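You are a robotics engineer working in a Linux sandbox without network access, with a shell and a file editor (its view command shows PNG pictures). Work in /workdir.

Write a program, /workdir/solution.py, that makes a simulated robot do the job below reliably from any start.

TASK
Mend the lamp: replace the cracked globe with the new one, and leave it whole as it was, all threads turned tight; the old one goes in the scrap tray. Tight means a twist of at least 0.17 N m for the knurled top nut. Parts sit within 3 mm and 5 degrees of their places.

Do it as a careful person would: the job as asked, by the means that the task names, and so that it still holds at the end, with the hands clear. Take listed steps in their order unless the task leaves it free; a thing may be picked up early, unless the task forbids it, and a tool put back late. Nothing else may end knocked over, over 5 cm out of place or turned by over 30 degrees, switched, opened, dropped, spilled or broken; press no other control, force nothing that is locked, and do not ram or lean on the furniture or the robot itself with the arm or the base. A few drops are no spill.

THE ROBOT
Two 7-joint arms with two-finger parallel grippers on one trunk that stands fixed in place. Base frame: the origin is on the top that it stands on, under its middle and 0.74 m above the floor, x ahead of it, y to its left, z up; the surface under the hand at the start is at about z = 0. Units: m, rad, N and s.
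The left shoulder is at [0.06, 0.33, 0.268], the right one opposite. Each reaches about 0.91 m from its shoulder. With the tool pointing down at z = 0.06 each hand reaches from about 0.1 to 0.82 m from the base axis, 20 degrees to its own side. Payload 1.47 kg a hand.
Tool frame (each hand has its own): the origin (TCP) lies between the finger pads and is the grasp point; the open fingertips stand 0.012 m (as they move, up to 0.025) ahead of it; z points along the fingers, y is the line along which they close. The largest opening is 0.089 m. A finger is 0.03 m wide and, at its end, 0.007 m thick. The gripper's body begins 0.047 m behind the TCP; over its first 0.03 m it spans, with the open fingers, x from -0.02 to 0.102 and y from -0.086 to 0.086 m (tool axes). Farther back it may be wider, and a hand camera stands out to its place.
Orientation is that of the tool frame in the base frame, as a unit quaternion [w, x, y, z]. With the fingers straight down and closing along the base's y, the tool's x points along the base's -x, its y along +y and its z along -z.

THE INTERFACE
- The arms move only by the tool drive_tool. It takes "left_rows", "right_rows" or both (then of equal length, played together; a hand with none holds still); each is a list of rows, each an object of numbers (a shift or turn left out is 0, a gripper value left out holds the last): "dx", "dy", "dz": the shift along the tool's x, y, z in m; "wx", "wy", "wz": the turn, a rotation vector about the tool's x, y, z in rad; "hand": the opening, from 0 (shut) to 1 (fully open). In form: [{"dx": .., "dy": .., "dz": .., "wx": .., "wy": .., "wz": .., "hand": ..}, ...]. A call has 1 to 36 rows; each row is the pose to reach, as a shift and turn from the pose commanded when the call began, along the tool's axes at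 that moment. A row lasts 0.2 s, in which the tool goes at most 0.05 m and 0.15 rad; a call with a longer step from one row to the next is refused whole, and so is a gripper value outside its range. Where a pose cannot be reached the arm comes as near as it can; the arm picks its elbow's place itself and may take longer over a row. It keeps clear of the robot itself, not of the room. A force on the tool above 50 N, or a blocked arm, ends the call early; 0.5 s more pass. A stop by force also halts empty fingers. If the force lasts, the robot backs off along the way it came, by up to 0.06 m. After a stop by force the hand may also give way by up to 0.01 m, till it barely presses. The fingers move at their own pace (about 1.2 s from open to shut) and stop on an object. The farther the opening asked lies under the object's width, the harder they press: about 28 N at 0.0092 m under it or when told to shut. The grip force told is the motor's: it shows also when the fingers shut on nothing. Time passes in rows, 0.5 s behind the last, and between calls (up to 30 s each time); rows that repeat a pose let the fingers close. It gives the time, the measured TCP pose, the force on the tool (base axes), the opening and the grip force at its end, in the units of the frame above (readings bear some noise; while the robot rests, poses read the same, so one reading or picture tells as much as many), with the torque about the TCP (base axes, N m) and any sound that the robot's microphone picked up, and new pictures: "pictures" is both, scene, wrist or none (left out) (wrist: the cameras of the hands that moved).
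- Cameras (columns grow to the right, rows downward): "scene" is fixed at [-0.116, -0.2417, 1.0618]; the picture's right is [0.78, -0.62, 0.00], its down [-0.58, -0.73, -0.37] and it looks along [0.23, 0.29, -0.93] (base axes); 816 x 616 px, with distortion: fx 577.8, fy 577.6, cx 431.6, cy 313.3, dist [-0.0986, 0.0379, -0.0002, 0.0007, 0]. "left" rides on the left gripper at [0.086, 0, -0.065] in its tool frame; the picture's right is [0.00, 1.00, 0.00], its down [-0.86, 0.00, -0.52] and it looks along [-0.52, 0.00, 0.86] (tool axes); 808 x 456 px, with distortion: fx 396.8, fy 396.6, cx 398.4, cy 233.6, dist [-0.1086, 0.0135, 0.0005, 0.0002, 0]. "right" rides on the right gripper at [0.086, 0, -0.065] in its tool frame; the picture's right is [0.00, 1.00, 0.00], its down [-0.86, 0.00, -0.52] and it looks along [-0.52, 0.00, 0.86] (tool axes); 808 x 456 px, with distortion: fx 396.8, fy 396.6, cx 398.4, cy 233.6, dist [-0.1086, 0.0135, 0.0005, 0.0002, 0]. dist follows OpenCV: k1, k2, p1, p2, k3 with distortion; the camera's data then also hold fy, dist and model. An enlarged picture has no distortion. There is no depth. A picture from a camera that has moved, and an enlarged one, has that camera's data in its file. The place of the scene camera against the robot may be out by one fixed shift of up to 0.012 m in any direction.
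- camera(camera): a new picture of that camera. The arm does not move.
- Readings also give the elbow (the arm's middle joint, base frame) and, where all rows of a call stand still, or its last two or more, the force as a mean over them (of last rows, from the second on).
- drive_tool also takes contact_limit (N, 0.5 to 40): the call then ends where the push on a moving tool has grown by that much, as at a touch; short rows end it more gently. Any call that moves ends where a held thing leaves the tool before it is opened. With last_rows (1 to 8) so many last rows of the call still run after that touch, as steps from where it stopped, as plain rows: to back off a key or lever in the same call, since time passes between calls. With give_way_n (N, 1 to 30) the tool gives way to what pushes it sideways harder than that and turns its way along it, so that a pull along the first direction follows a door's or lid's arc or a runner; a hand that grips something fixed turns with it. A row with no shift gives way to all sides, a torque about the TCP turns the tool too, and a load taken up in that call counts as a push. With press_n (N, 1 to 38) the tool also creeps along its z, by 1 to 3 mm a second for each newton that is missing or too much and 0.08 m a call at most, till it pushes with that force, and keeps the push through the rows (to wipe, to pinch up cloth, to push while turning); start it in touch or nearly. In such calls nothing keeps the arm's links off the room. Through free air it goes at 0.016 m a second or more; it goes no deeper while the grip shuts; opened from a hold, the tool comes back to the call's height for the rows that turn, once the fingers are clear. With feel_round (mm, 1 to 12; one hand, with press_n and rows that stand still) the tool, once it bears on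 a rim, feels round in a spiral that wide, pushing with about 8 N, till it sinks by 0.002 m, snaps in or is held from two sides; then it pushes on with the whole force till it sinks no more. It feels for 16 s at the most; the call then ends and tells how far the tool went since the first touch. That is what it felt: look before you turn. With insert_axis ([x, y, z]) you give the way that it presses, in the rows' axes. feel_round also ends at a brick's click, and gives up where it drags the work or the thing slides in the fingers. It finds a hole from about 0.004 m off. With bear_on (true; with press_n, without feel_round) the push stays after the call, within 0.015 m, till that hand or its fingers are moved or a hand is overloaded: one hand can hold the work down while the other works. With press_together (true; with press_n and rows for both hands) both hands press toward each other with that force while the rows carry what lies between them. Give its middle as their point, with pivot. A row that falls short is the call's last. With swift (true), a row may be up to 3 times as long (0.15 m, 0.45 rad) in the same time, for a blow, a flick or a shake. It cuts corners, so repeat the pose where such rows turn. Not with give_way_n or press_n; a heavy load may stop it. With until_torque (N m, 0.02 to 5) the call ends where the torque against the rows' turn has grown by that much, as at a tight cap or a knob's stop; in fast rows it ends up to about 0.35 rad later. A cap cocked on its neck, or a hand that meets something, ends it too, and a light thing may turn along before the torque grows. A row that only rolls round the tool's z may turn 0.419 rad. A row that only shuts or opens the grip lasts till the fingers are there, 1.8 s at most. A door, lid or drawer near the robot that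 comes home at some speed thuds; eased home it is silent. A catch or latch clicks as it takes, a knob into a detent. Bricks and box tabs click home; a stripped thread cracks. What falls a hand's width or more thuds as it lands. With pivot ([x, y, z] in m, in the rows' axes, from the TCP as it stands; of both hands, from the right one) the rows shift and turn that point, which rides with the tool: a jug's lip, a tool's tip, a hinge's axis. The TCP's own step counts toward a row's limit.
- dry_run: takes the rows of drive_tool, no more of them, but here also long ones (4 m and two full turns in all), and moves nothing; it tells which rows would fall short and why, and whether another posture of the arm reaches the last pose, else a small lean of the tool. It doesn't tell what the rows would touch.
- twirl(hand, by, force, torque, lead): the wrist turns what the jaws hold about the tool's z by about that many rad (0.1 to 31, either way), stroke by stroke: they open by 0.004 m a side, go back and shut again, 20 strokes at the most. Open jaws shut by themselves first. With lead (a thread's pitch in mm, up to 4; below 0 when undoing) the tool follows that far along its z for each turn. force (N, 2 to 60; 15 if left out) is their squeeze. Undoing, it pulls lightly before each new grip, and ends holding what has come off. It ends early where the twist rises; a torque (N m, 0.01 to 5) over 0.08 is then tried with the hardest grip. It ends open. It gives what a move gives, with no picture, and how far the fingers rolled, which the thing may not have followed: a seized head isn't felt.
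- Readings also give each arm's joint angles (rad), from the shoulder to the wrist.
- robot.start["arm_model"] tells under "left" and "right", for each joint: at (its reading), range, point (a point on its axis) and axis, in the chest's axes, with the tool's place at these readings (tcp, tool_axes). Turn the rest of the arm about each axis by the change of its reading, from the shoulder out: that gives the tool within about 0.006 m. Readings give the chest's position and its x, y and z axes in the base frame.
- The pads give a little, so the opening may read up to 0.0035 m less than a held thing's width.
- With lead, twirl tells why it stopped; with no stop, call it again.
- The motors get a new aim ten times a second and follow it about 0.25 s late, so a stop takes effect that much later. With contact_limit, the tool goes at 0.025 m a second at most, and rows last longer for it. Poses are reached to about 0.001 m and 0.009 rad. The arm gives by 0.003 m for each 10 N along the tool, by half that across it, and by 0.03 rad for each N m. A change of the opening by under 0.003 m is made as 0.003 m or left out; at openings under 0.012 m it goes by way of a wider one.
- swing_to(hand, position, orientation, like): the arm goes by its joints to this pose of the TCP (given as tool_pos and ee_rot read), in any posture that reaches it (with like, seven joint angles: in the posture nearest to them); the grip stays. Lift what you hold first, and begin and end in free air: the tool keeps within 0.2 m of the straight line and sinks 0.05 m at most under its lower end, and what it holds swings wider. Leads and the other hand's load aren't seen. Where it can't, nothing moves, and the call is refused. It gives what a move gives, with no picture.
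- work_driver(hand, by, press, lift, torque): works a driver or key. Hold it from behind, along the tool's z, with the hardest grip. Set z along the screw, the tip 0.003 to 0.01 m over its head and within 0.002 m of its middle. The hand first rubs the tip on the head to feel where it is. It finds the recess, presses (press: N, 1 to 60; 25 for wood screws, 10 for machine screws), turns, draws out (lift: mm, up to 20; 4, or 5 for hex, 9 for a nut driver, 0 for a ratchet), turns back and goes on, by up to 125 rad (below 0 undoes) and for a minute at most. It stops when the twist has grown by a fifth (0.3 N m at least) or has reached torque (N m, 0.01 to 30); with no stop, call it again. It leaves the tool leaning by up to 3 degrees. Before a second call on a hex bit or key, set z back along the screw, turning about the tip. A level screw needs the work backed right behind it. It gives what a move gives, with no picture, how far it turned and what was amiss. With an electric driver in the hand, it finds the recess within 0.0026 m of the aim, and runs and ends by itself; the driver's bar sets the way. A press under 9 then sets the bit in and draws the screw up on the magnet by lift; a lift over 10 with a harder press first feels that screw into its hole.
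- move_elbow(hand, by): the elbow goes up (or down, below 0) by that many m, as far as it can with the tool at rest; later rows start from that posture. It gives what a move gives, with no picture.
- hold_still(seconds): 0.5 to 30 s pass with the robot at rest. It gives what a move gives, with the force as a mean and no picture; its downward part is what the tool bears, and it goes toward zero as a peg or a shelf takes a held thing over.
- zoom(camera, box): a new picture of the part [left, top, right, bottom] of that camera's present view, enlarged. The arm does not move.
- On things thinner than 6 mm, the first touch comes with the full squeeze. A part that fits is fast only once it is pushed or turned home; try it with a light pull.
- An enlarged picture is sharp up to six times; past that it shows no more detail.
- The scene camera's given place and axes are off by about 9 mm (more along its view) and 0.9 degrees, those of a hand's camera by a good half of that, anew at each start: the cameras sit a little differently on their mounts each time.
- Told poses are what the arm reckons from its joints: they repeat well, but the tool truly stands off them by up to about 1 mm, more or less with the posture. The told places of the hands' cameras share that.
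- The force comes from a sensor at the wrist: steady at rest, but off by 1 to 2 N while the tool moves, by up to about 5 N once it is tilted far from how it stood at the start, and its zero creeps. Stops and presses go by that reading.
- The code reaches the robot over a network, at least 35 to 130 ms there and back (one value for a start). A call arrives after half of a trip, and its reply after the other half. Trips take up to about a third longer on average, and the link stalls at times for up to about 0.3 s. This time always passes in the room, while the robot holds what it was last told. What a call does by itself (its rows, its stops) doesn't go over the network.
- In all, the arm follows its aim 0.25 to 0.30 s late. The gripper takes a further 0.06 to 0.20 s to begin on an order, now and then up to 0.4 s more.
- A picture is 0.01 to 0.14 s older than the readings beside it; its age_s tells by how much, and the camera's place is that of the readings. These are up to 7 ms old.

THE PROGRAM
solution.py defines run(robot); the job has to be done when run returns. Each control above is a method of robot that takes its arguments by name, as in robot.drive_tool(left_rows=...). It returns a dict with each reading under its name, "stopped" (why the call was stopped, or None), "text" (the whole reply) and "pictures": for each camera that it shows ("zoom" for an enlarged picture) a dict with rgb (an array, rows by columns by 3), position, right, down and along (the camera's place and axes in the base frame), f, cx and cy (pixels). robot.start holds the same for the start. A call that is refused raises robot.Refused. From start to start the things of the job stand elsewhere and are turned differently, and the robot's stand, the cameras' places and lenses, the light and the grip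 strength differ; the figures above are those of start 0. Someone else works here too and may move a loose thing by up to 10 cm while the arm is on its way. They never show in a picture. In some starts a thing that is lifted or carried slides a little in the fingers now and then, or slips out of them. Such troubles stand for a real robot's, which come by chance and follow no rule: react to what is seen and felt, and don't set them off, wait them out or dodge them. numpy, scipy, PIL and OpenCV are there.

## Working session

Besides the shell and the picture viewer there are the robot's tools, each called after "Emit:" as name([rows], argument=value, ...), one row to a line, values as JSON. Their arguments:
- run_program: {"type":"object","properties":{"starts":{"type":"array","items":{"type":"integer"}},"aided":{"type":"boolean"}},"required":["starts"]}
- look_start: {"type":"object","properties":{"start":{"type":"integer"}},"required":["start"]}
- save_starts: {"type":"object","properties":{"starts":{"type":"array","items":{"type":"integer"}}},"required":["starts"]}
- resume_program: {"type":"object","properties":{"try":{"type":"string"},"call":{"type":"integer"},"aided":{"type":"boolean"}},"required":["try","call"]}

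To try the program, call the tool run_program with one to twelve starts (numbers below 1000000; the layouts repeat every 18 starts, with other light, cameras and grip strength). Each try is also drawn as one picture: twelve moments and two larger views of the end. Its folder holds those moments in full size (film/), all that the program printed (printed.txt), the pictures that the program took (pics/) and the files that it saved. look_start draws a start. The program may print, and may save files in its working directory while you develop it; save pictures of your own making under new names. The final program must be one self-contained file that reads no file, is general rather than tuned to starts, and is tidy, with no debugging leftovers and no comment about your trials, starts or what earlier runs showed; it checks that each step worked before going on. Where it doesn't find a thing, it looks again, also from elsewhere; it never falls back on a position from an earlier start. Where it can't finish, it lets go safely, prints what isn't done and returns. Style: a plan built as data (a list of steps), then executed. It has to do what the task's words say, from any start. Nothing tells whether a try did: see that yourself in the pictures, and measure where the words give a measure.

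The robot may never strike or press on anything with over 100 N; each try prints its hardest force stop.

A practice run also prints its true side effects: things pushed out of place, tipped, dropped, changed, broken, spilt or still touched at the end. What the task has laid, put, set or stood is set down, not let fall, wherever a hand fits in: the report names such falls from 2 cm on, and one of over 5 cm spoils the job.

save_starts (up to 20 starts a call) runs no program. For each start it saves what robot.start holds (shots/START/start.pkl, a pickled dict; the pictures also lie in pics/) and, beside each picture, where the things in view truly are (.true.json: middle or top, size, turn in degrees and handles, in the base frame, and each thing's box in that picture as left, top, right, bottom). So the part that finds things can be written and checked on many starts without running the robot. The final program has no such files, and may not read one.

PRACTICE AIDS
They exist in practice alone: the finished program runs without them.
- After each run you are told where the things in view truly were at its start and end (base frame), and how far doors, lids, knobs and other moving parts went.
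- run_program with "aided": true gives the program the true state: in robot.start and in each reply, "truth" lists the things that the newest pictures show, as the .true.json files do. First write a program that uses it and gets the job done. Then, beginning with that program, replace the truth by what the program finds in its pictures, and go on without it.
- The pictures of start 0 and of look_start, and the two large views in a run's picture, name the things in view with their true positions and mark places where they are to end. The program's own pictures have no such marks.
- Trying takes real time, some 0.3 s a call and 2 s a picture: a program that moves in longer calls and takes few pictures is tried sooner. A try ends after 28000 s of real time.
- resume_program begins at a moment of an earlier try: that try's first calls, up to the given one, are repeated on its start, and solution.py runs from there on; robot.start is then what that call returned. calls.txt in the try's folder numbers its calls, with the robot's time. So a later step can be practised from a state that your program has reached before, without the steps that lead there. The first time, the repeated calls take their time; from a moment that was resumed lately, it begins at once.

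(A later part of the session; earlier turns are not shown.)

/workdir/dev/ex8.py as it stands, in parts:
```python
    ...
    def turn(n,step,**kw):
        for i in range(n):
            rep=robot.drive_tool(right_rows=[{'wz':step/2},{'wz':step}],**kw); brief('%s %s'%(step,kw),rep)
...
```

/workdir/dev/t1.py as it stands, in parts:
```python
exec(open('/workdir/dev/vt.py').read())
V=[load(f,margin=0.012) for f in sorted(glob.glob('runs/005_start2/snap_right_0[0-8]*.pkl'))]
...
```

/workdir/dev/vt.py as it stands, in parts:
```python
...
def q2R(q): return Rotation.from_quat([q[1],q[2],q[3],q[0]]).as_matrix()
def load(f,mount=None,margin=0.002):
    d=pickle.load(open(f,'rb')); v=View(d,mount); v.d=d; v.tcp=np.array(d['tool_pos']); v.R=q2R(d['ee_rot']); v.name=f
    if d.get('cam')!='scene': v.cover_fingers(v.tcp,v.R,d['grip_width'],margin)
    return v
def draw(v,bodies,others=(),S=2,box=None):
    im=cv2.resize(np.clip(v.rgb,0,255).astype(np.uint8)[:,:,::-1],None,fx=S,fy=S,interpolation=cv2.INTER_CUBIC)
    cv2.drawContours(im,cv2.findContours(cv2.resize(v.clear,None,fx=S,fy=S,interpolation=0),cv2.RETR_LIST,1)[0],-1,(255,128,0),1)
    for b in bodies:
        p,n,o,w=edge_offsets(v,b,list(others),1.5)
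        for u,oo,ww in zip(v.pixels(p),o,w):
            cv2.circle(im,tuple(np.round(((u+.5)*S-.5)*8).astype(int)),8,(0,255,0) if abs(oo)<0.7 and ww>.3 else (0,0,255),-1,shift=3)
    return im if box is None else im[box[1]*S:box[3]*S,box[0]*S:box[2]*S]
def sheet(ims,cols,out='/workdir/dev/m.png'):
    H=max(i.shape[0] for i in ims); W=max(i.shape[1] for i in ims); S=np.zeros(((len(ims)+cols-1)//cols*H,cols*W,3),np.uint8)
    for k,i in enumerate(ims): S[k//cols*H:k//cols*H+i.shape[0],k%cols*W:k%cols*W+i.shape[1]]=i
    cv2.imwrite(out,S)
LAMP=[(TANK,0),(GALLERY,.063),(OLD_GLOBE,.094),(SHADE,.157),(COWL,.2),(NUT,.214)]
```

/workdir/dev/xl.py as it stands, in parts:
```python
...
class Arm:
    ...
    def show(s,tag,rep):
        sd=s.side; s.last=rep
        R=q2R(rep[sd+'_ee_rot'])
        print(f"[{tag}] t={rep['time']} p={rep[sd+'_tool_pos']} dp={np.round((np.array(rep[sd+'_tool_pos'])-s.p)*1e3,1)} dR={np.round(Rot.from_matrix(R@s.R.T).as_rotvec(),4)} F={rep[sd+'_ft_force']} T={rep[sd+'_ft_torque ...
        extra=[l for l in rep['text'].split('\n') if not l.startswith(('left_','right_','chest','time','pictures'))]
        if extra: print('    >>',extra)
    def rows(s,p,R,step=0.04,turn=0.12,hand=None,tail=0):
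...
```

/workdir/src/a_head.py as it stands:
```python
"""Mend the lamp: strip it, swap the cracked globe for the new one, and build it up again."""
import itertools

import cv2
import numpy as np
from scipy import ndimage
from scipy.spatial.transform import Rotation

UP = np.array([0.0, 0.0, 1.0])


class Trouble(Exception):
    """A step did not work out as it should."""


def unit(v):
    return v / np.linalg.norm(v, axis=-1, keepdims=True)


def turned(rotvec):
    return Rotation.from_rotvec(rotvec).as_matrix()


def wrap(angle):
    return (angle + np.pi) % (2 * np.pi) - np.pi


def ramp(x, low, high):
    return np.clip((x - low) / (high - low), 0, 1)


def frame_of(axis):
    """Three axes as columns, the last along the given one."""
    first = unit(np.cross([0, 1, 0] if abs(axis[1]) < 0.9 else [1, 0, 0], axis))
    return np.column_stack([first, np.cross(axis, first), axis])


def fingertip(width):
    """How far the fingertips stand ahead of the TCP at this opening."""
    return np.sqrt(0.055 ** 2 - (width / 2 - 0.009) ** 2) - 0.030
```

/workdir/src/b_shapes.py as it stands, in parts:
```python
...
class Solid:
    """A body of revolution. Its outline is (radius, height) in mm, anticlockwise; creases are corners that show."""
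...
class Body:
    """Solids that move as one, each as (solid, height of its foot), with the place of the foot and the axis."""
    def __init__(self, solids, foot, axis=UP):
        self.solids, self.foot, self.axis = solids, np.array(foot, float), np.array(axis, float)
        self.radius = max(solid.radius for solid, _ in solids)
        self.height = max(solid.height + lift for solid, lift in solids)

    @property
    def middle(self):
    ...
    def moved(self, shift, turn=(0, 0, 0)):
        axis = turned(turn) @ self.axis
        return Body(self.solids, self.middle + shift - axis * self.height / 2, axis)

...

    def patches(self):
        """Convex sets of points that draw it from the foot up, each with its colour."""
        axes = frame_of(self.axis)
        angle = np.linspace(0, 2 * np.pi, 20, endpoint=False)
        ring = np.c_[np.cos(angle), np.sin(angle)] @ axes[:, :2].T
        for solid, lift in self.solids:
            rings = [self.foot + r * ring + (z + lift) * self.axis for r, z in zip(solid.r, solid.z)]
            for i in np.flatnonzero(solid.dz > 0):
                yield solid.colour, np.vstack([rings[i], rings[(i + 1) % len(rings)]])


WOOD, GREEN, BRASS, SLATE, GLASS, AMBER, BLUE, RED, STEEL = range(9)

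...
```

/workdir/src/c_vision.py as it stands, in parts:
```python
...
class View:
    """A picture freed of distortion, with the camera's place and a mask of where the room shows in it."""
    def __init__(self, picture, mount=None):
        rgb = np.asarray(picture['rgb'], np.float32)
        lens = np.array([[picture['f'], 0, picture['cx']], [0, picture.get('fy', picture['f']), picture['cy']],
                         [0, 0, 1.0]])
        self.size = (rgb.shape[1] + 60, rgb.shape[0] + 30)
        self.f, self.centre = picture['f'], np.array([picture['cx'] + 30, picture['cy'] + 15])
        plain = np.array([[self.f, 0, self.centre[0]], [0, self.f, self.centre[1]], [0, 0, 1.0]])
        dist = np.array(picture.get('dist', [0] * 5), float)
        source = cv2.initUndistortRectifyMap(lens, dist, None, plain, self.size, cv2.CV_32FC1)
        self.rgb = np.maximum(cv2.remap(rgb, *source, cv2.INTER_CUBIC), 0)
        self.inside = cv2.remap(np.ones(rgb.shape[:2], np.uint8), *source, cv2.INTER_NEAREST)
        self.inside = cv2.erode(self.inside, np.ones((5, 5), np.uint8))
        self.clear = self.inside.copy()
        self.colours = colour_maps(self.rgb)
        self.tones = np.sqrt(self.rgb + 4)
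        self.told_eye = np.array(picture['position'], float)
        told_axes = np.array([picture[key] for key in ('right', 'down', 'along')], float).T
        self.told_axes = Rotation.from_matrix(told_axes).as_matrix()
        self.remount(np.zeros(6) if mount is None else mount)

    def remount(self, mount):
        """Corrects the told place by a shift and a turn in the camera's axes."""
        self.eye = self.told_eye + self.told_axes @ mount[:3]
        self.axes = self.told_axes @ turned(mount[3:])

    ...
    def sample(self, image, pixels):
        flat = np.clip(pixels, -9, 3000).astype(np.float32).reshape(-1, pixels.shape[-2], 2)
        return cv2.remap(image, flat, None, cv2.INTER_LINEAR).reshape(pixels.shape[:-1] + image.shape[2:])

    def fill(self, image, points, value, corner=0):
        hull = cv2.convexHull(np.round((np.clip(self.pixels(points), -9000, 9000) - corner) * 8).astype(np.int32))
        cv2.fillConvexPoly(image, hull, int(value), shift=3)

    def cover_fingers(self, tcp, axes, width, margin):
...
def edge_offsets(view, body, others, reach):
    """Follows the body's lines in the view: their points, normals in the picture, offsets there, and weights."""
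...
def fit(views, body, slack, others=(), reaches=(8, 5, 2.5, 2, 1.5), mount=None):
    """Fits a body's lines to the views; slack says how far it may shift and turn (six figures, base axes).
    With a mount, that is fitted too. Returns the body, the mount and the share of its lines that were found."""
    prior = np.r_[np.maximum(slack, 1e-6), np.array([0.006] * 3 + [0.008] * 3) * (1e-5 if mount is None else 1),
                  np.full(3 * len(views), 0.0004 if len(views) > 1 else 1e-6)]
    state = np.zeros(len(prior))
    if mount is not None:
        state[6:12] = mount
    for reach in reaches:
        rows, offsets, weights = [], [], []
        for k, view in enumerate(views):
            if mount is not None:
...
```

View /workdir/dev/m.png

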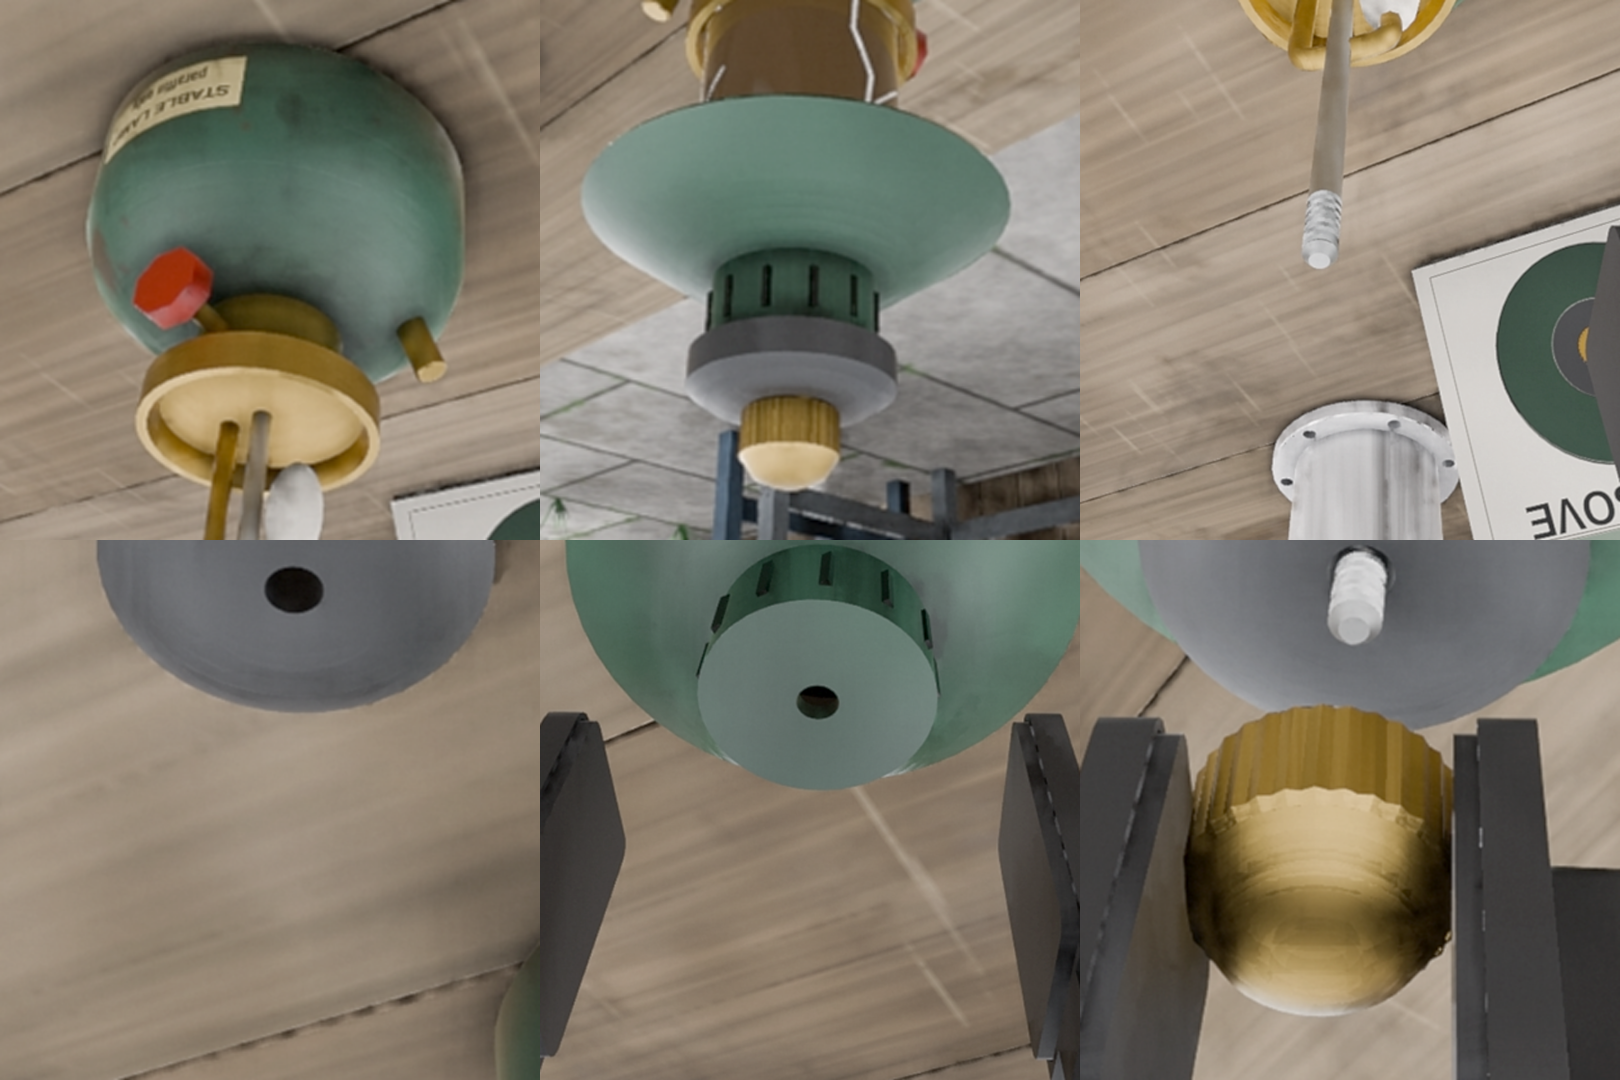

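```bash
cd /workdir; cat > dev/prof.py <<'E'
exec(open('/workdir/dev/vt.py').read())
# outline: (r,z,sigma_r,sigma_z)
P={
'tank':(GREEN,[(0,0,0,0),(58,0,2,0),(59,30,2,3),(54,45,3,.1),(44,55,4,.1),(20,63,0,0),(0,63,0,0)],()),
'gal':(BRASS,[(0,0,0,0),(20,0,2,0),(20,25,2,0),(34,25,2,3),(34,39,2,3),(31,39,2,3),(31,31,2,0),(0,31,0,0)],(4,5)),
'rod':(STEEL,[(0,0,0,0),(3,0,.3,0),(3,127,.3,2),(1.6,130,.5,1),(0,130,0,0)],()),
'new':(GLASS,[(26.5,0,0,0),(29,0,.1,0),(29,80,.1,.1),(26.5,80,1,.1)],()),
'old':(AMBER,[(26.5,0,0,0),(29,0,.1,0),(29,80,.1,.1),(26.5,80,1,.1)],()),
'shade':(GREEN,[(3.7,0,0,0),(59,0,.2,.3),(59,1,.2,1),(22,26,1,3),(22,43,.3,.3),(3.7,43,.5,.3)],(4,5)),
'cowl':(SLATE,[(3.7,0,0,0),(27,0,.3,.3),(27,8,.3,2),(10,14,3,.3),(3.7,14,.5,.3)],(2,4)),
'nut':(BRASS,[(0,0,0,0),(12.3,0,.3,.3),(12.3,12,.3,2),(7,19,2,.4),(0,19,0,0)],(2,)),
}
O={k:np.array(v[1],float)[:,:2].copy() for k,v in P.items()}
LIFT=dict(tank=0,gal=.063,rod=.094,old=.094,new=.094,shade=.157,cowl=.2,nut=.214)
base=['tank','gal','rod']; full=base+['old','shade','cowl','nut']
g=lambda r,n:glob.glob('runs/%s_start2/snap_right_%02d_*.pkl'%(r,n))[0]
L=np.array([.4383,-.198,0]); obs=[]
for r,ns,st in [('005',range(9),full),('003',[0,1,3,4],full),('009',[7,8],full[:-1]),('009',[17,18],full[:-2]),('009',[27,28,29,30],full[:-3]),('009',[39,40,41,42],base),('010',[0,1],base),('010',[8,9],base+['new']),('010',[14,15],base+['new','shade']),('010',[20,21],base+['new','shade','cowl'])]:
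    for n in ns: obs.append([g(r,n),[(k,LIFT[k]) for k in st],'L'+('a' if r<'006' else r),L])
for r,ns,k,p in [('009',[3,4,5,6],'nut',[.3402,-.0507,0]),('009',[13,14,15,16],'cowl',[.5202,-.07,0]),('009',[23,24,25,26],'shade',[.2696,.0494,0]),('010',[2,3,0],'new',[.407,.001,0])]:
    for n in ns: obs.append([g(r,n),[(k,0)],k,np.array(p)])
mount=np.array([.0101,-.0004,-.008,-.006,-.002,-.003])
V={o[0]:load(o[0],mount) for o in obs}
pos={o[2]:o[3].copy() for o in obs}; keys=list(pos); vn={f:np.zeros(3) for f in V}
idx={}; prior=[]; 
def add(k,s): idx[k]=len(prior); prior.extend(s)
add('m',[.02]*3+[.02]*3)
for k in keys: add(k+'_p',[.005,.005,1e-6])
for f in V: add(f,[.0004]*3)
for k in P: add(k,np.maximum(np.array(P[k][1])[:,2:].ravel(),1e-3)/1000)
prior=np.array(prior); x=np.zeros(len(prior)); x[:6]=mount
def build():
    return {k:Solid(P[k][0],O[k]+1000*x[idx[k]:idx[k]+O[k].size].reshape(-1,2),P[k][2]) for k in P}
def body(o,S): return Body([(S[k],z) for k,z in o[1]],pos[o[2]]+x[idx[o[2]+'_p']:][:3]+x[idx[o[0]]:][:3])
for reach in (8,5,3,2.5,2,2,1.5,1.5,1.5):
    S=build(); rows=[];offs=[];ws=[]
    for o in obs:
        v=V[o[0]]; v.remount(x[:6]); whole=body(o,S); sc=v.f/397
        for k,z in o[1]:
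            b=Body([(S[k],z)],whole.foot)
            p,n,off,w=edge_offsets(v,b,[whole],reach)
            if not len(p): continue
            if k=='tank': w=w*0.2
            loc=(p-v.eye)@v.axes; pull=v.f/loc[:,2:]*np.c_[n,-np.sum(n*loc[:,:2],1)/loc[:,2]]
            row=np.zeros((len(p),len(x))); gw=pull@v.axes.T
            row[:,:3]=-pull; row[:,3:6]=np.cross(pull,loc); row[:,idx[o[2]+'_p']:][:,:3]=gw; row[:,idx[o[0]]:][:,:3]=gw
            q=p-whole.foot-z*UP; r=np.hypot(q[:,0],q[:,1]); gr=np.sum(gw[:,:2]*q[:,:2],1)/r; s=S[k]
            if reach<=3:
              t=np.clip(((r[:,None]-s.r)*s.dr+(q[:,2:]-s.z)*s.dz)/(s.dr**2+s.dz**2+1e-12),0,1)
              d=np.hypot(s.r+t*s.dr-r[:,None],s.z+t*s.dz-q[:,2:]); j=d.argmin(1); t=t[np.arange(len(p)),j]
              for jj,wt in ((j,1-t),((j+1)%len(s.r),t)):
                row[np.arange(len(p)),idx[k]+2*jj]+=gr*wt; row[np.arange(len(p)),idx[k]+2*jj+1]+=gw[:,2]*wt
            rows.append(row);offs.append(off);ws.append(w)
    A,b,w=map(np.concatenate,(rows,offs,ws)); d=np.zeros(len(x))
    for scale in np.array([1,.6,.5,.5])*reach:
        t=w/(1+((b-A@d)/scale)**2)**2/(1.5+scale)**2
        d=np.linalg.solve(A.T*t@A+np.diag(prior**-2),A.T*t@b-x/prior**2)
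    x+=d; print(reach,x[:6],np.median(abs(b-A@d)))
S=build()
for k in P: print(k,np.round(np.c_[S[k].r,S[k].z]*1000,1).tolist())
for k in keys: print(k,pos[k]+x[idx[k+'_p']:][:3])
print(np.std([x[idx[f]:][:3] for f in V],0))
sel=[3,12,16,20,26,28,35,39]
sheet([draw(V[obs[i][0]],[body(obs[i],S)],S=1,box=(170,20,710,470)) for i in [8,12,14,16,20,24,26,28,34,38,42,46]],3)
E
time python3 dev/prof.py
```

```text
8 [ 0.0109  0.0004 -0.0116 -0.0073 -0.0066  0.0019] 1.4305714318748328
5 [ 0.0109  0.0002 -0.0117 -0.0075 -0.0065  0.0016] 1.3663935424429747
3 [ 0.0108  0.0012 -0.0113 -0.004  -0.006   0.001 ] 0.3333555243762889
2.5 [ 0.0108  0.0012 -0.0113 -0.0039 -0.006   0.0008] 0.31514058248916066
2 [ 0.0108  0.0013 -0.0113 -0.0039 -0.0059  0.0007] 0.2860152724659768
2 [ 0.0108  0.0013 -0.0113 -0.0038 -0.0059  0.0007] 0.2671385964138082
1.5 [ 0.0107  0.0013 -0.0113 -0.0037 -0.0058  0.0007] 0.26139899371316333
1.5 [ 0.0108  0.0013 -0.0113 -0.0037 -0.0058  0.0007] 0.25867354620155497
1.5 [ 0.0107  0.0013 -0.0113 -0.0037 -0.0058  0.0006] 0.2591324426230656
tank [[0.0, 0.0], [59.9, -0.0], [60.0, 29.9], [56.8, 45.0], [44.0, 55.0], [20.0, 63.0], [0.0, 63.0]]
gal [[0.0, 0.0], [19.3, 0.0], [20.2, 25.0], [34.4, 26.5], [35.0, 38.9], [31.9, 38.8], [30.3, 31.0], [-0.0, 31.0]]
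rod [[0.0, 0.0], [2.9, 0.0], [3.1, 127.0], [1.6, 130.7], [-0.0, 130.0]]
new [[26.5, -0.0], [29.0, 0.0], [29.0, 80.0], [26.0, 80.0]]
old [[26.5, -0.0], [29.0, 0.0], [29.0, 80.0], [26.0, 80.0]]
shade [[3.7, -0.0], [58.9, 0.3], [58.9, 1.2], [22.0, 26.8], [22.0, 42.8], [3.8, 42.9]]
cowl [[3.7, -0.0], [27.0, -0.1], [27.0, 8.8], [10.0, 14.0], [3.8, 14.0]]
nut [[0.0, 0.0], [12.1, 0.3], [12.4, 11.7], [7.3, 18.9], [-0.0, 19.0]]
La [ 0.4381 -0.1985 -0.    ]
L009 [ 0.4387 -0.1988  0.    ]
L010 [ 0.4389 -0.1979  0.    ]
nut [ 0.3398 -0.0516 -0.    ]
cowl [ 0.5198 -0.071  -0.    ]
shade [ 0.2697  0.0488 -0.    ]
new [ 0.4066  0.0003 -0.    ]
[0.0001 0.0002 0.0001]
real	0m11.084s
user	0m11.618s
sys	0m1.449s
```

View /workdir/dev/m.png

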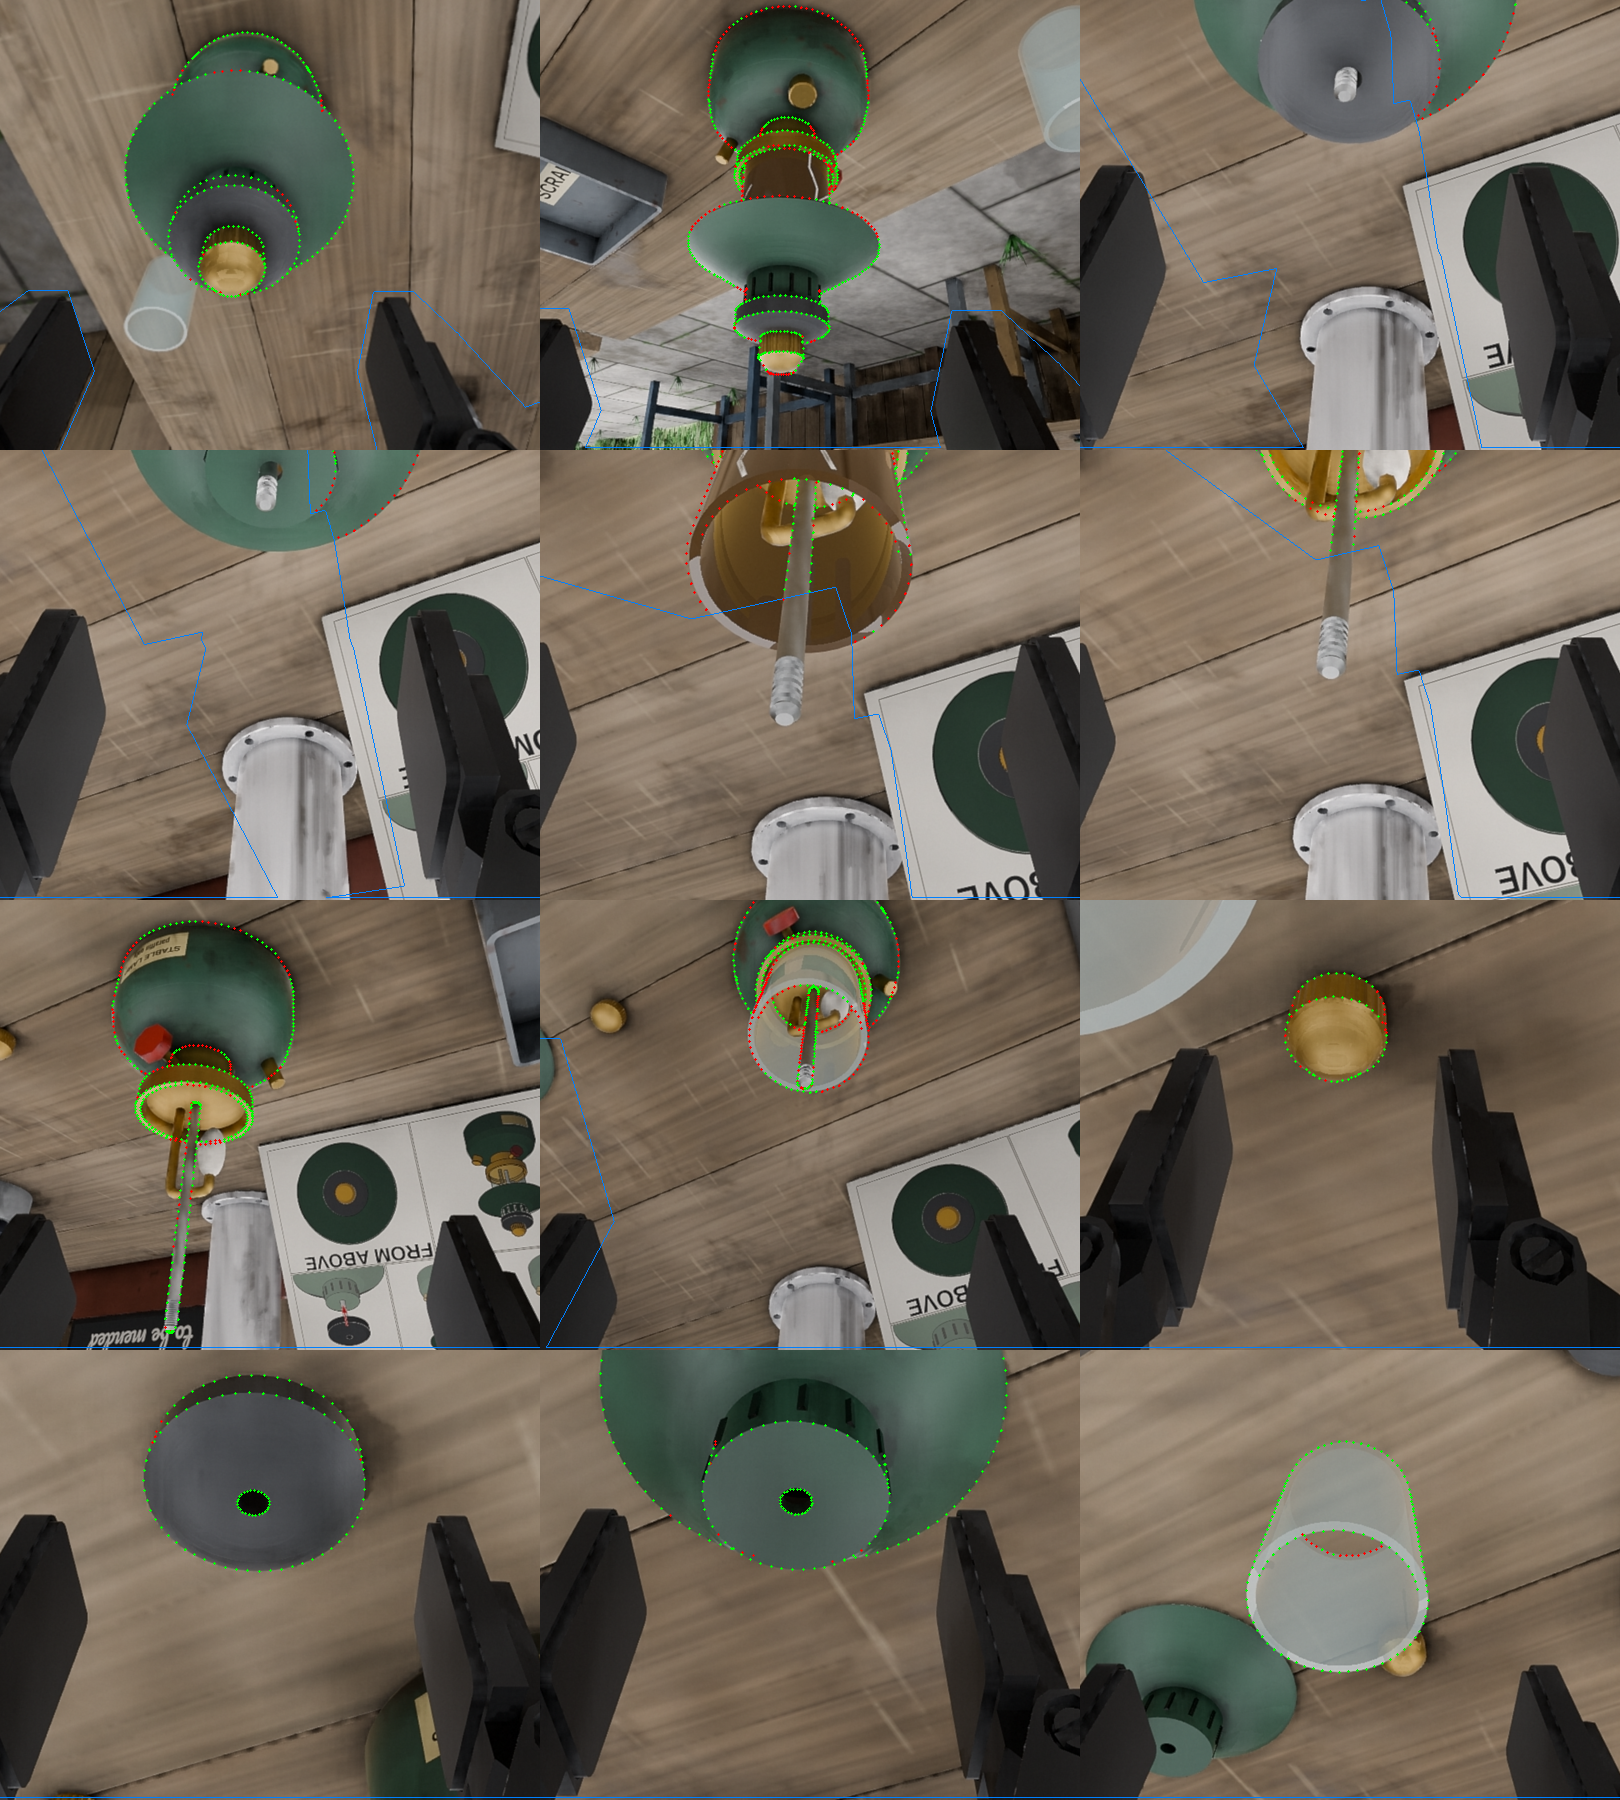

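```bash
cd /workdir; python3 - <<'E'
s=open('src/b_shapes.py').read()
i=s.index('WOOD, GREEN')
s=s[:i]+'''class Tray(Body):
    """The scrap tray, as a block turned by a yaw."""

    def __init__(self, foot, yaw):
        self.foot, self.axis, self.yaw, self.radius, self.height = np.array(foot, float), UP, yaw, 0.107, 0.04

    def moved(self, shift, turn=(0, 0, 0)):
        return Tray(self.foot + shift, self.yaw + turn[2])

    def patches(self):
        corners = np.array(list(itertools.product((-0.084, 0.084), (-0.064, 0.064), (0, self.height))))
        yield BLUE, self.foot + corners @ turned(self.yaw * UP).T


WOOD, GREEN, BRASS, SLATE, GLASS, AMBER, BLUE, RED, STEEL = range(9)

TANK = Solid(GREEN, [(0, 0), (60, 0), (60, 32), (56.5, 45), (44, 55), (20, 63), (0, 63)])
GALLERY = Solid(BRASS, [(0, 0), (20, 0), (20, 26.5), (35, 26.5), (35, 39), (32, 39), (32, 31), (0, 31)], (4, 5))
ROD = Solid(STEEL, [(0, 0), (3, 0), (3, 127), (1.6, 130.5), (0, 130.5)])
GLOBE = [(26, 0), (29, 0), (29, 80), (26, 80)]
NEW_GLOBE, OLD_GLOBE = Solid(GLASS, GLOBE), Solid(AMBER, GLOBE)
SHADE = Solid(GREEN, [(3.8, 0), (59, 0), (59, 1.2), (22, 27), (22, 43), (3.8, 43)], (4, 5))
COWL = Solid(SLATE, [(3.8, 0), (27, 0), (27, 8.9), (10, 14), (3.8, 14)], (2, 4))
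NUT = Solid(BRASS, [(0, 0), (12.2, 0), (12.3, 11.7), (7.3, 19), (0, 19)], (2,))

'''
s=s.replace('''        """Convex sets of points that draw it from the foot up, each with its colour."""''','''        """Convex sets of points that draw it from the foot up, each with its colour (None: see through)."""''')
open('src/b_shapes.py','w').write(s)
E
cat > src/d_search.py <<'E'

def likeness(view, body, shifts):
    """How well the body, shifted by each of these, matches the view's colours, and how much of it would show."""
    nothing = np.zeros(len(shifts)), np.zeros(len(shifts))
    if view.depth(body.middle) < body.height / 2 + 0.03:
        return nothing
    places = view.pixels(body.middle + shifts) - view.pixels(body.middle)
    patches = list(body.patches())
    pixels = view.pixels(np.vstack([points for _, points in patches]))
    low, high = pixels.min(0), pixels.max(0)
    if np.any(high + places.max(0) < 0) or np.any(low + places.min(0) > view.size) or max(high - low) > 900:
        return nothing
    zoom = min(1.0, 36 / min(high - low))
    corner, pad = low - 7 / zoom, np.ceil(abs(places).max(0) * zoom).astype(int) + 1
    size = np.ceil((high - low) * zoom).astype(int) + 15
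    drawing = np.full(size[::-1], -1, np.int16)
    for colour, points in patches:
        view.fill(drawing, points, colour, corner, zoom)
    if getattr(body, 'hollow', False):
        ends = np.zeros((2,) + drawing.shape, np.uint8)
        for end, ring in zip(ends, body.mouths()):
            view.fill(end, ring, 1, corner, zoom)
        drawing[ends.all(0)] = -1
    window = np.array([[zoom, 0, pad[0] - corner[0] * zoom], [0, zoom, pad[1] - corner[1] * zoom]])

    def cut(image):
        return cv2.warpAffine(image, window, tuple(size + 2 * pad))

    def total(image, mask):
        return view.sample(cv2.matchTemplate(image, mask.astype(np.float32), cv2.TM_CCORR), (places * zoom + pad)[None])[0]

    clear, score, weight, shown = cut(view.clear).astype(np.float32), 0, 1e-6, 0
    for colour in set(np.unique(drawing)) - {-1}:
        within = (drawing == colour).astype(np.uint8)
        band = cv2.dilate(within, cv2.getStructuringElement(cv2.MORPH_ELLIPSE, (11, 11))) - within
        has, area = cut(view.colours[colour]) * clear, np.maximum(total(clear, within), 0)
        contrast = total(has, within) / (area + 1) - total(has, band) / (total(clear, band) + 1)
        score, weight, shown = score + contrast * np.sqrt(area), weight + np.sqrt(area), shown + area
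    return score / weight, shown / np.sum(drawing >= 0)


def search(views, bodies, reach):
    """Slides each body over the bench, as far as reach; returns the best matches as (score, body), best first."""
    step = 0.003 if reach < 0.2 else 0.006
    count = int(np.ceil(reach / 0.06 - 0.5)) * 2 + 1
    cells = int(0.06 / step)
    run = (np.arange(cells) - (cells - 1) / 2) * step
    shifts = np.array([(x, y, 0) for x in run for y in run])
    found = []
    for body in bodies:
        total, weight = np.zeros((2, count * cells, count * cells))
        for view in views:
            score, shown = np.zeros((2,) + total.shape)
            for i, j in itertools.product(range(count), repeat=2):
                tile = np.s_[i * cells:(i + 1) * cells, j * cells:(j + 1) * cells]
                there = body.moved(np.array([i - count // 2, j - count // 2, 0]) * 0.06)
                score[tile], shown[tile] = (x.reshape(cells, cells) for x in likeness(view, there, shifts))
            score *= shown
            if len(views) > 1:
                score = 0.1 * score + 0.9 * ndimage.maximum_filter(score, 1 + 2 * int(view.doubt / step))
            total, weight = total + score, weight + shown
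        score = total / (0.8 * weight + 0.2 * np.maximum(weight, 1.5))
        peaks = np.argwhere((score == ndimage.maximum_filter(score, int(0.05 / step))) & (score > 0.1))
        found += [(score[i, j], body.moved(np.r_[(np.array([i, j]) - (len(score) - 1) / 2) * step, 0]))
                  for i, j in peaks]
    return sorted(found, key=lambda match: -match[0])

E
python3 - <<'E'
s=open('/workdir/src/c_vision.py').read()
s=s.replace('''    def fill(self, image, points, value, corner=0):
        hull = cv2.convexHull(np.round((np.clip(self.pixels(points), -9000, 9000) - corner) * 8).astype(np.int32))
        cv2.fillConvexPoly(image, hull, int(value), shift=3)
''','''    def fill(self, image, points, value, corner=0, zoom=1):
        pixels = (np.clip(self.pixels(points), -9000, 9000) - corner) * zoom
        cv2.fillConvexPoly(image, cv2.convexHull(np.round(pixels * 8).astype(np.int32)), int(value), shift=3)

    def cover_balls(self, centres, radii):
        for centre, radius, depth in zip(centres, radii, self.depth(centres)):
            if depth > radius:
                ring = frame_of(unit(centre - self.eye))[:, :2] @ [np.cos(np.arange(13) / 2), np.sin(np.arange(13) / 2)]
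                self.fill(self.clear, centre + radius * ring.T, 0)
''')
s=s.replace("        self.remount(np.zeros(6) if mount is None else mount)\n","        self.doubt = 0.018 if mount is None else 0.003\n        self.remount(np.zeros(6) if mount is None else mount)\n")
s=s.replace("np.array([0.006] * 3 + [0.008] * 3)","np.array([0.007] * 3 + [0.008] * 3)")
open('/workdir/src/c_vision.py','w').write(s)
s=open('/workdir/src/b_shapes.py').read()
s=s.replace('''        self.height = max(solid.height + lift for solid, lift in solids)
''','''        self.height = max(solid.height + lift for solid, lift in solids)
        self.hollow = min(solid.bore for solid, _ in solids) > 0.01
''')
s=s.replace('''    def patches(self):
        """Convex sets of points that draw it from the foot up, each with its colour (None: see through)."""
        axes = frame_of(self.axis)
        angle = np.linspace(0, 2 * np.pi, 20, endpoint=False)
        ring = np.c_[np.cos(angle), np.sin(angle)] @ axes[:, :2].T
        for solid, lift in self.solids:
            rings = [self.foot + r * ring + (z + lift) * self.axis for r, z in zip(solid.r, solid.z)]
            for i in np.flatnonzero(solid.dz > 0):
                yield solid.colour, np.vstack([rings[i], rings[(i + 1) % len(rings)]])
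''','''    def rings(self, radii, heights):
        ring = CIRCLE @ frame_of(self.axis)[:, :2].T
        return self.foot + np.multiply.outer(radii, ring) + np.multiply.outer(heights, self.axis)[:, None]

    def mouths(self):
        return self.rings([self.solids[0][0].bore] * 2, [0, self.height])

    def patches(self):
        """Convex sets of points that draw it from the foot up, each with its colour."""
        for solid, lift in self.solids:
            rings = self.rings(solid.r, solid.z + lift)
            for i in np.flatnonzero(solid.dz > 0):
                yield solid.colour, rings[i:i + 2].reshape(-1, 3)
''')
s=s.replace('''        axis = turned(turn) @ self.axis
''','''        axis = turned(turn) @ self.axis if np.any(turn) else self.axis
''')
s=s.replace('''    """The scrap tray, as a block turned by a yaw."""
''','''    """The scrap tray, as a block turned by a yaw."""
    axis, radius, height, hollow = UP, 0.107, 0.04, False
''').replace("self.foot, self.axis, self.yaw, self.radius, self.height = np.array(foot, float), UP, yaw, 0.107, 0.04","self.foot, self.yaw = np.array(foot, float), yaw")
open('/workdir/src/b_shapes.py','w').write(s)
s=open('/workdir/src/a_head.py').read()
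s=s.replace("UP = np.array([0.0, 0.0, 1.0])\n","UP = np.array([0.0, 0.0, 1.0])\nCIRCLE = np.array([(np.cos(a), np.sin(a)) for a in np.arange(20) * np.pi / 10])\n")
open('/workdir/src/a_head.py','w').write(s)
s=open('/workdir/src/c_vision.py').read()
s=s.replace('''                ring = frame_of(unit(centre - self.eye))[:, :2] @ [np.cos(np.arange(13) / 2), np.sin(np.arange(13) / 2)]
                self.fill(self.clear, centre + radius * ring.T, 0)
''','''                self.fill(self.clear, centre + radius * CIRCLE @ frame_of(unit(centre - self.eye))[:, :2].T, 0)
''')
open('/workdir/src/c_vision.py','w').write(s)
s=open('/workdir/src/d_search.py').read()
s=s.replace("if getattr(body, 'hollow', False):","if body.hollow:")
open('/workdir/src/d_search.py','w').write(s)
E
cat > src/e_chain.py <<'E'

# ---------------------------------------------------------------- the arm's build

def balls(a, b, radius):
    """Balls (x, y, z, radius) that fill a capsule."""
    count = int(np.ceil(np.linalg.norm(np.subtract(b, a)) / max(0.9 * radius, 0.012))) + 1
    return np.c_[np.linspace(a, b, count), np.full(count, radius)]


# Capsules of the right arm with all joints at zero, from its base: (link, end, end, radius). The left is its mirror.
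LINKS = [(0, (0, 0, .03), (0, 0, .16), .057), (1, (0, 0, .21), (0, 0, .268), .052),
         (2, (0, .078, .268), (0, .078, .38), .05), (2, (0, .03, .385), (0, 0, .45), .05),
         (3, (.015, 0, .5), (.052, 0, .56), .048), (4, (.052, -.058, .56), (-.025, -.058, .645), .045),
         (4, (-.025, 0, .65), (-.025, 0, .77), .043), (5, (-.025, -.03, .8), (-.025, -.06, .84), .035),
         (5, (-.025, -.055, .87), (-.025, -.055, .905), .038), (6, (-.025, 0, .903), (-.06, 0, .903), .044),
         (6, (-.101, 0, .89), (-.101, 0, .99), .043)]
# The gripper's body, knuckles, side box and camera, in the tool frame.
GRIPPER = np.vstack([balls((0, -.022, -.115), (0, .022, -.115), .036), balls((0, -.028, -.08), (0, .028, -.08), .03),
                     balls((0, -.066, -.06), (0, .066, -.06), .021), balls((-.04, 0, -.12), (-.04, 0, -.095), .023),
                     balls((.055, 0, -.087), (.088, 0, -.072), .019)])
MAST = np.vstack([balls((0, 0, .02), (0, 0, .06), .047), balls((.04, 0, .1), (-.08, 0, .1), .032),
                  balls((0, 0, .13), (-.115, 0, .55), .024), balls((-.12, 0, .58), (-.16, 0, .78), .035),
                  balls((-.14, -.03, .85), (-.14, .03, .85), .06)])


def finger_balls(width):
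    tip = fingertip(width)
    return np.array([(x, side * (width / 2 + out), tip - back, radius) for side in (-1, 1) for x in (-0.008, 0.008)
                     for out, back, radius in ((0.004, 0.008, 0.008), (0.007, 0.024, 0.01), (0.012, 0.043, 0.014))])


def facing(yaw, lean=0.0):
    """Tool axes with the fingers down and the camera's side toward the yaw; lean tips the fingers that way."""
    c, s = np.cos(yaw), np.sin(yaw)
    return np.array([[c, s, 0], [s, -c, 0], [0, 0, -1.0]]) @ turned([0, lean, 0])


class Chain:
    """One arm's kinematics, for many postures at a time."""

    def __init__(self, start, side):
        model = start['arm_model'][side]
        chest, origin = np.array(start['chest axes'], float).T, np.array(start['chest position'], float)
        self.at, self.limits = np.array(model['at'], float), np.array(model['range'], float).T
        self.points, self.axes = np.array(model['point']) @ chest.T + origin, unit(np.array(model['axis']) @ chest.T)
        self.tcp, self.tool = chest @ model['tcp'] + origin, chest @ np.array(model['tool_axes']).T
        self.base, self.sense = self.points[0] * [1, 1, 0], np.sign(self.axes[0, 2])
        self.skews = np.cross(np.eye(3), self.axes[:, None])
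        turns, shifts = self.frames(np.zeros((1, 7)))
        parts = [(link, balls(a, b, radius)) for link, a, b, radius in LINKS]
        self.link = np.concatenate([[link] * len(part) for link, part in parts])
        self.balls = np.vstack([part for _, part in parts])
        placed = self.balls[:, :3] * [1, self.sense, 1] + self.base - shifts[0, self.link]
        self.balls[:, :3] = np.einsum('bji,bj->bi', turns[0, self.link], placed)

    def frames(self, q):
        """Turn and shift of each link from where it stood in the model."""
        angle = (q - self.at)[..., None, None]
        own = np.eye(3) + np.sin(angle) * self.skews + (1 - np.cos(angle)) * (self.skews @ self.skews)
        turns, shifts = [np.tile(np.eye(3), (len(q), 1, 1))], [np.zeros((len(q), 3))]
        for i, point in enumerate(self.points):
            turns.append(turns[-1] @ own[:, i])
            shifts.append(shifts[-1] + (turns[-2] - turns[-1]) @ point)
        return np.stack(turns, 1), np.stack(shifts, 1)

    def pose(self, q):
        turns, shifts = self.frames(q)
        return turns[:, 7] @ self.tcp + shifts[:, 7], turns[:, 7] @ self.tool

    def bulk(self, q, extra):
        """Centres and radii of the balls of the arm, the gripper and the extra ones (tool frame), and their links."""
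        turns, shifts = self.frames(q)
        hand = np.vstack([GRIPPER, extra])
        points = np.vstack([self.balls[:, :3], self.tcp + hand[:, :3] @ self.tool.T])
        link = np.r_[self.link, [7] * len(hand)]
        return np.einsum('nbij,bj->nbi', turns[:, link], points) + shifts[:, link], np.r_[self.balls[:, 3], hand[:, 3]], link

    def solve(self, q, position, axes, rounds=8, any_roll=False):
        """Moves the postures to a tool pose by the least joint motion; returns them and which have got there."""
        q = np.array(q, float)
        for _ in range(rounds + 1):
            turns, shifts = self.frames(q)
            tcp, tool = turns[:, 7] @ self.tcp + shifts[:, 7], turns[:, 7] @ self.tool
            spins = np.einsum('njab,jb->nja', turns[:, :7], self.axes)
            arms = tcp[:, None] - np.einsum('njab,jb->nja', turns[:, :7], self.points) - shifts[:, :7]
            if any_roll:
                twist = np.cross(tool[..., 2], axes[..., 2])
            else:
                twist = Rotation.from_matrix(axes @ tool.transpose(0, 2, 1)).as_rotvec()
            miss = np.c_[position - tcp, 0.3 * twist]
            jacobian = np.concatenate([np.cross(spins, arms), 0.3 * spins], 2)
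            step = (jacobian @ np.linalg.solve(jacobian.transpose(0, 2, 1) @ jacobian + 1e-4 * np.eye(6), miss[..., None]))[..., 0]
            q = np.clip(q + step / np.maximum(1, abs(step).max(1, keepdims=True) / 0.5), *self.limits)
        return q, (np.linalg.norm(miss, axis=1) < 5e-4) & (np.sum(tool[..., 2] * axes[..., 2], -1) > 0.9)

E
sed -i 's/\[abc\]_/[a-e]_/' dev/vt.py
cat >> dev/vt.py <<'E'
import json
def start_views(s):
    st=pickle.load(open(f'/workdir/shots/{s}/start.pkl','rb')); T={}
    for f in glob.glob(f'/workdir/shots/{s}/pics/*.true.json'):
        for t in json.load(open(f))['things']: T[t['name']]=np.array(t.get('centre') or t.get('top'))
    V=[]
    for cam in ('scene','left','right'):
        v=View(st['pictures'][cam]); v.name=f'{s} {cam}'
        for side in ('left','right'):
            c,r,l=Chain(st,side).bulk(np.array([st[side+'_joint angles']]),finger_balls(.089))
            if side==cam: v.cover_fingers(np.array(st[side+'_tool_pos']),q2R(st[side+'_ee_rot']),.089,.014); k=l<5; v.cover_balls(c[0][k],r[k]+.004)
            else: v.cover_balls(c[0],r+.004)
        v.cover_balls(MAST[:,:3],MAST[:,3]); V.append(v)
    return st,V,T
E
cat > dev/t2.py <<'E'
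exec(open('/workdir/dev/vt.py').read())
for s in map(int,sys.argv[1:]):
    st,V,T=start_views(s); c=[.3,0,0]; out='%2d'%s
    for name,bodies in (('lamp shade',[Body(LAMP,c)]),('new globe',[Body([(NEW_GLOBE,0)],c)]),('scrap tray',[Tray(c,y) for y in np.arange(4)*np.pi/4])):
        t=time.time(); r=search(V,bodies,0.75); d=[np.linalg.norm(b.foot[:2]-T[name][:2]) for _,b in r]
        good=[(x[0],dd) for x,dd in zip(r,d) if dd<.05]; bad=[x for x,dd in zip(r,d) if dd>=.05]
        out+=' | %s %s false %s %.1fs'%(name[:5],'%.2f %2.0fmm'%(good[0][0],good[0][1]*1e3) if good else '---- ----','%.2f %s'%(bad[0][0],np.round(bad[0][1].foot[:2],2)) if bad else '-',time.time()-t)
    print(out,flush=True)
E
python3 dev/t2.py 0 1 2 3
```

```text
 0 | lamp  0.71 17mm false 0.16 [0.42 0.08] 12.2s | new g 0.72 19mm false 0.56 [0.22 0.2 ] 3.4s | scrap 0.56  7mm false 0.28 [ 0.12 -0.42] 11.0s
 1 | lamp  0.67  4mm false 0.16 [ 0.36 -0.51] 10.7s | new g 0.82  1mm false 0.31 [ 0.24 -0.57] 3.3s | scrap 0.61 25mm false 0.18 [ 0.04 -0.34] 11.4s
 2 | lamp  0.67  9mm false 0.28 [ 0.24 -0.39] 9.6s | new g 0.79  6mm false 0.41 [ 0.02 -0.46] 2.7s | scrap 0.67  8mm false 0.11 [ 0.06 -0.54] 9.5s
 3 | lamp  0.66 18mm false 0.18 [0.18 0.03] 11.0s | new g 0.93 35mm false 0.45 [0.08 0.09] 3.4s | scrap 0.48 39mm false 0.17 [0.03 0.06] 11.2s
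```

```bash
cd /workdir; cat > dev/t3.py <<'E'
exec(open('/workdir/dev/vt.py').read())
COL={WOOD:(60,90,120),GREEN:(0,200,0),BRASS:(0,220,255),SLATE:(110,110,110),GLASS:(255,255,0),BLUE:(255,0,0),RED:(0,0,255),AMBER:(200,0,200)}
def cm(v):
    im=np.zeros(v.rgb.shape,np.float32)
    for c in (WOOD,SLATE,AMBER,GREEN,BRASS,BLUE,RED,GLASS): a=v.colours[c][...,None]; im=im*(1-a)+a*COL[c]
    im=im*(0.5+0.5*v.clear[...,None])
    return cv2.resize(np.hstack([np.clip(v.rgb[:,:,::-1],0,255),im]).astype(np.uint8),None,fx=.47,fy=.47,interpolation=cv2.INTER_AREA)
if __name__=='__main__':
    V=[start_views(s)[1][k] for s,k in [(0,0),(3,0),(31,0),(6,0),(1,1),(12,1)]]+[load(glob.glob(f'runs/009_start2/snap_right_{n}*')[0]) for n in ('11','15','29','37')]
    sheet([cm(v) for v in V],2)
E
python3 dev/t3.py
```

```text
(no output)
```

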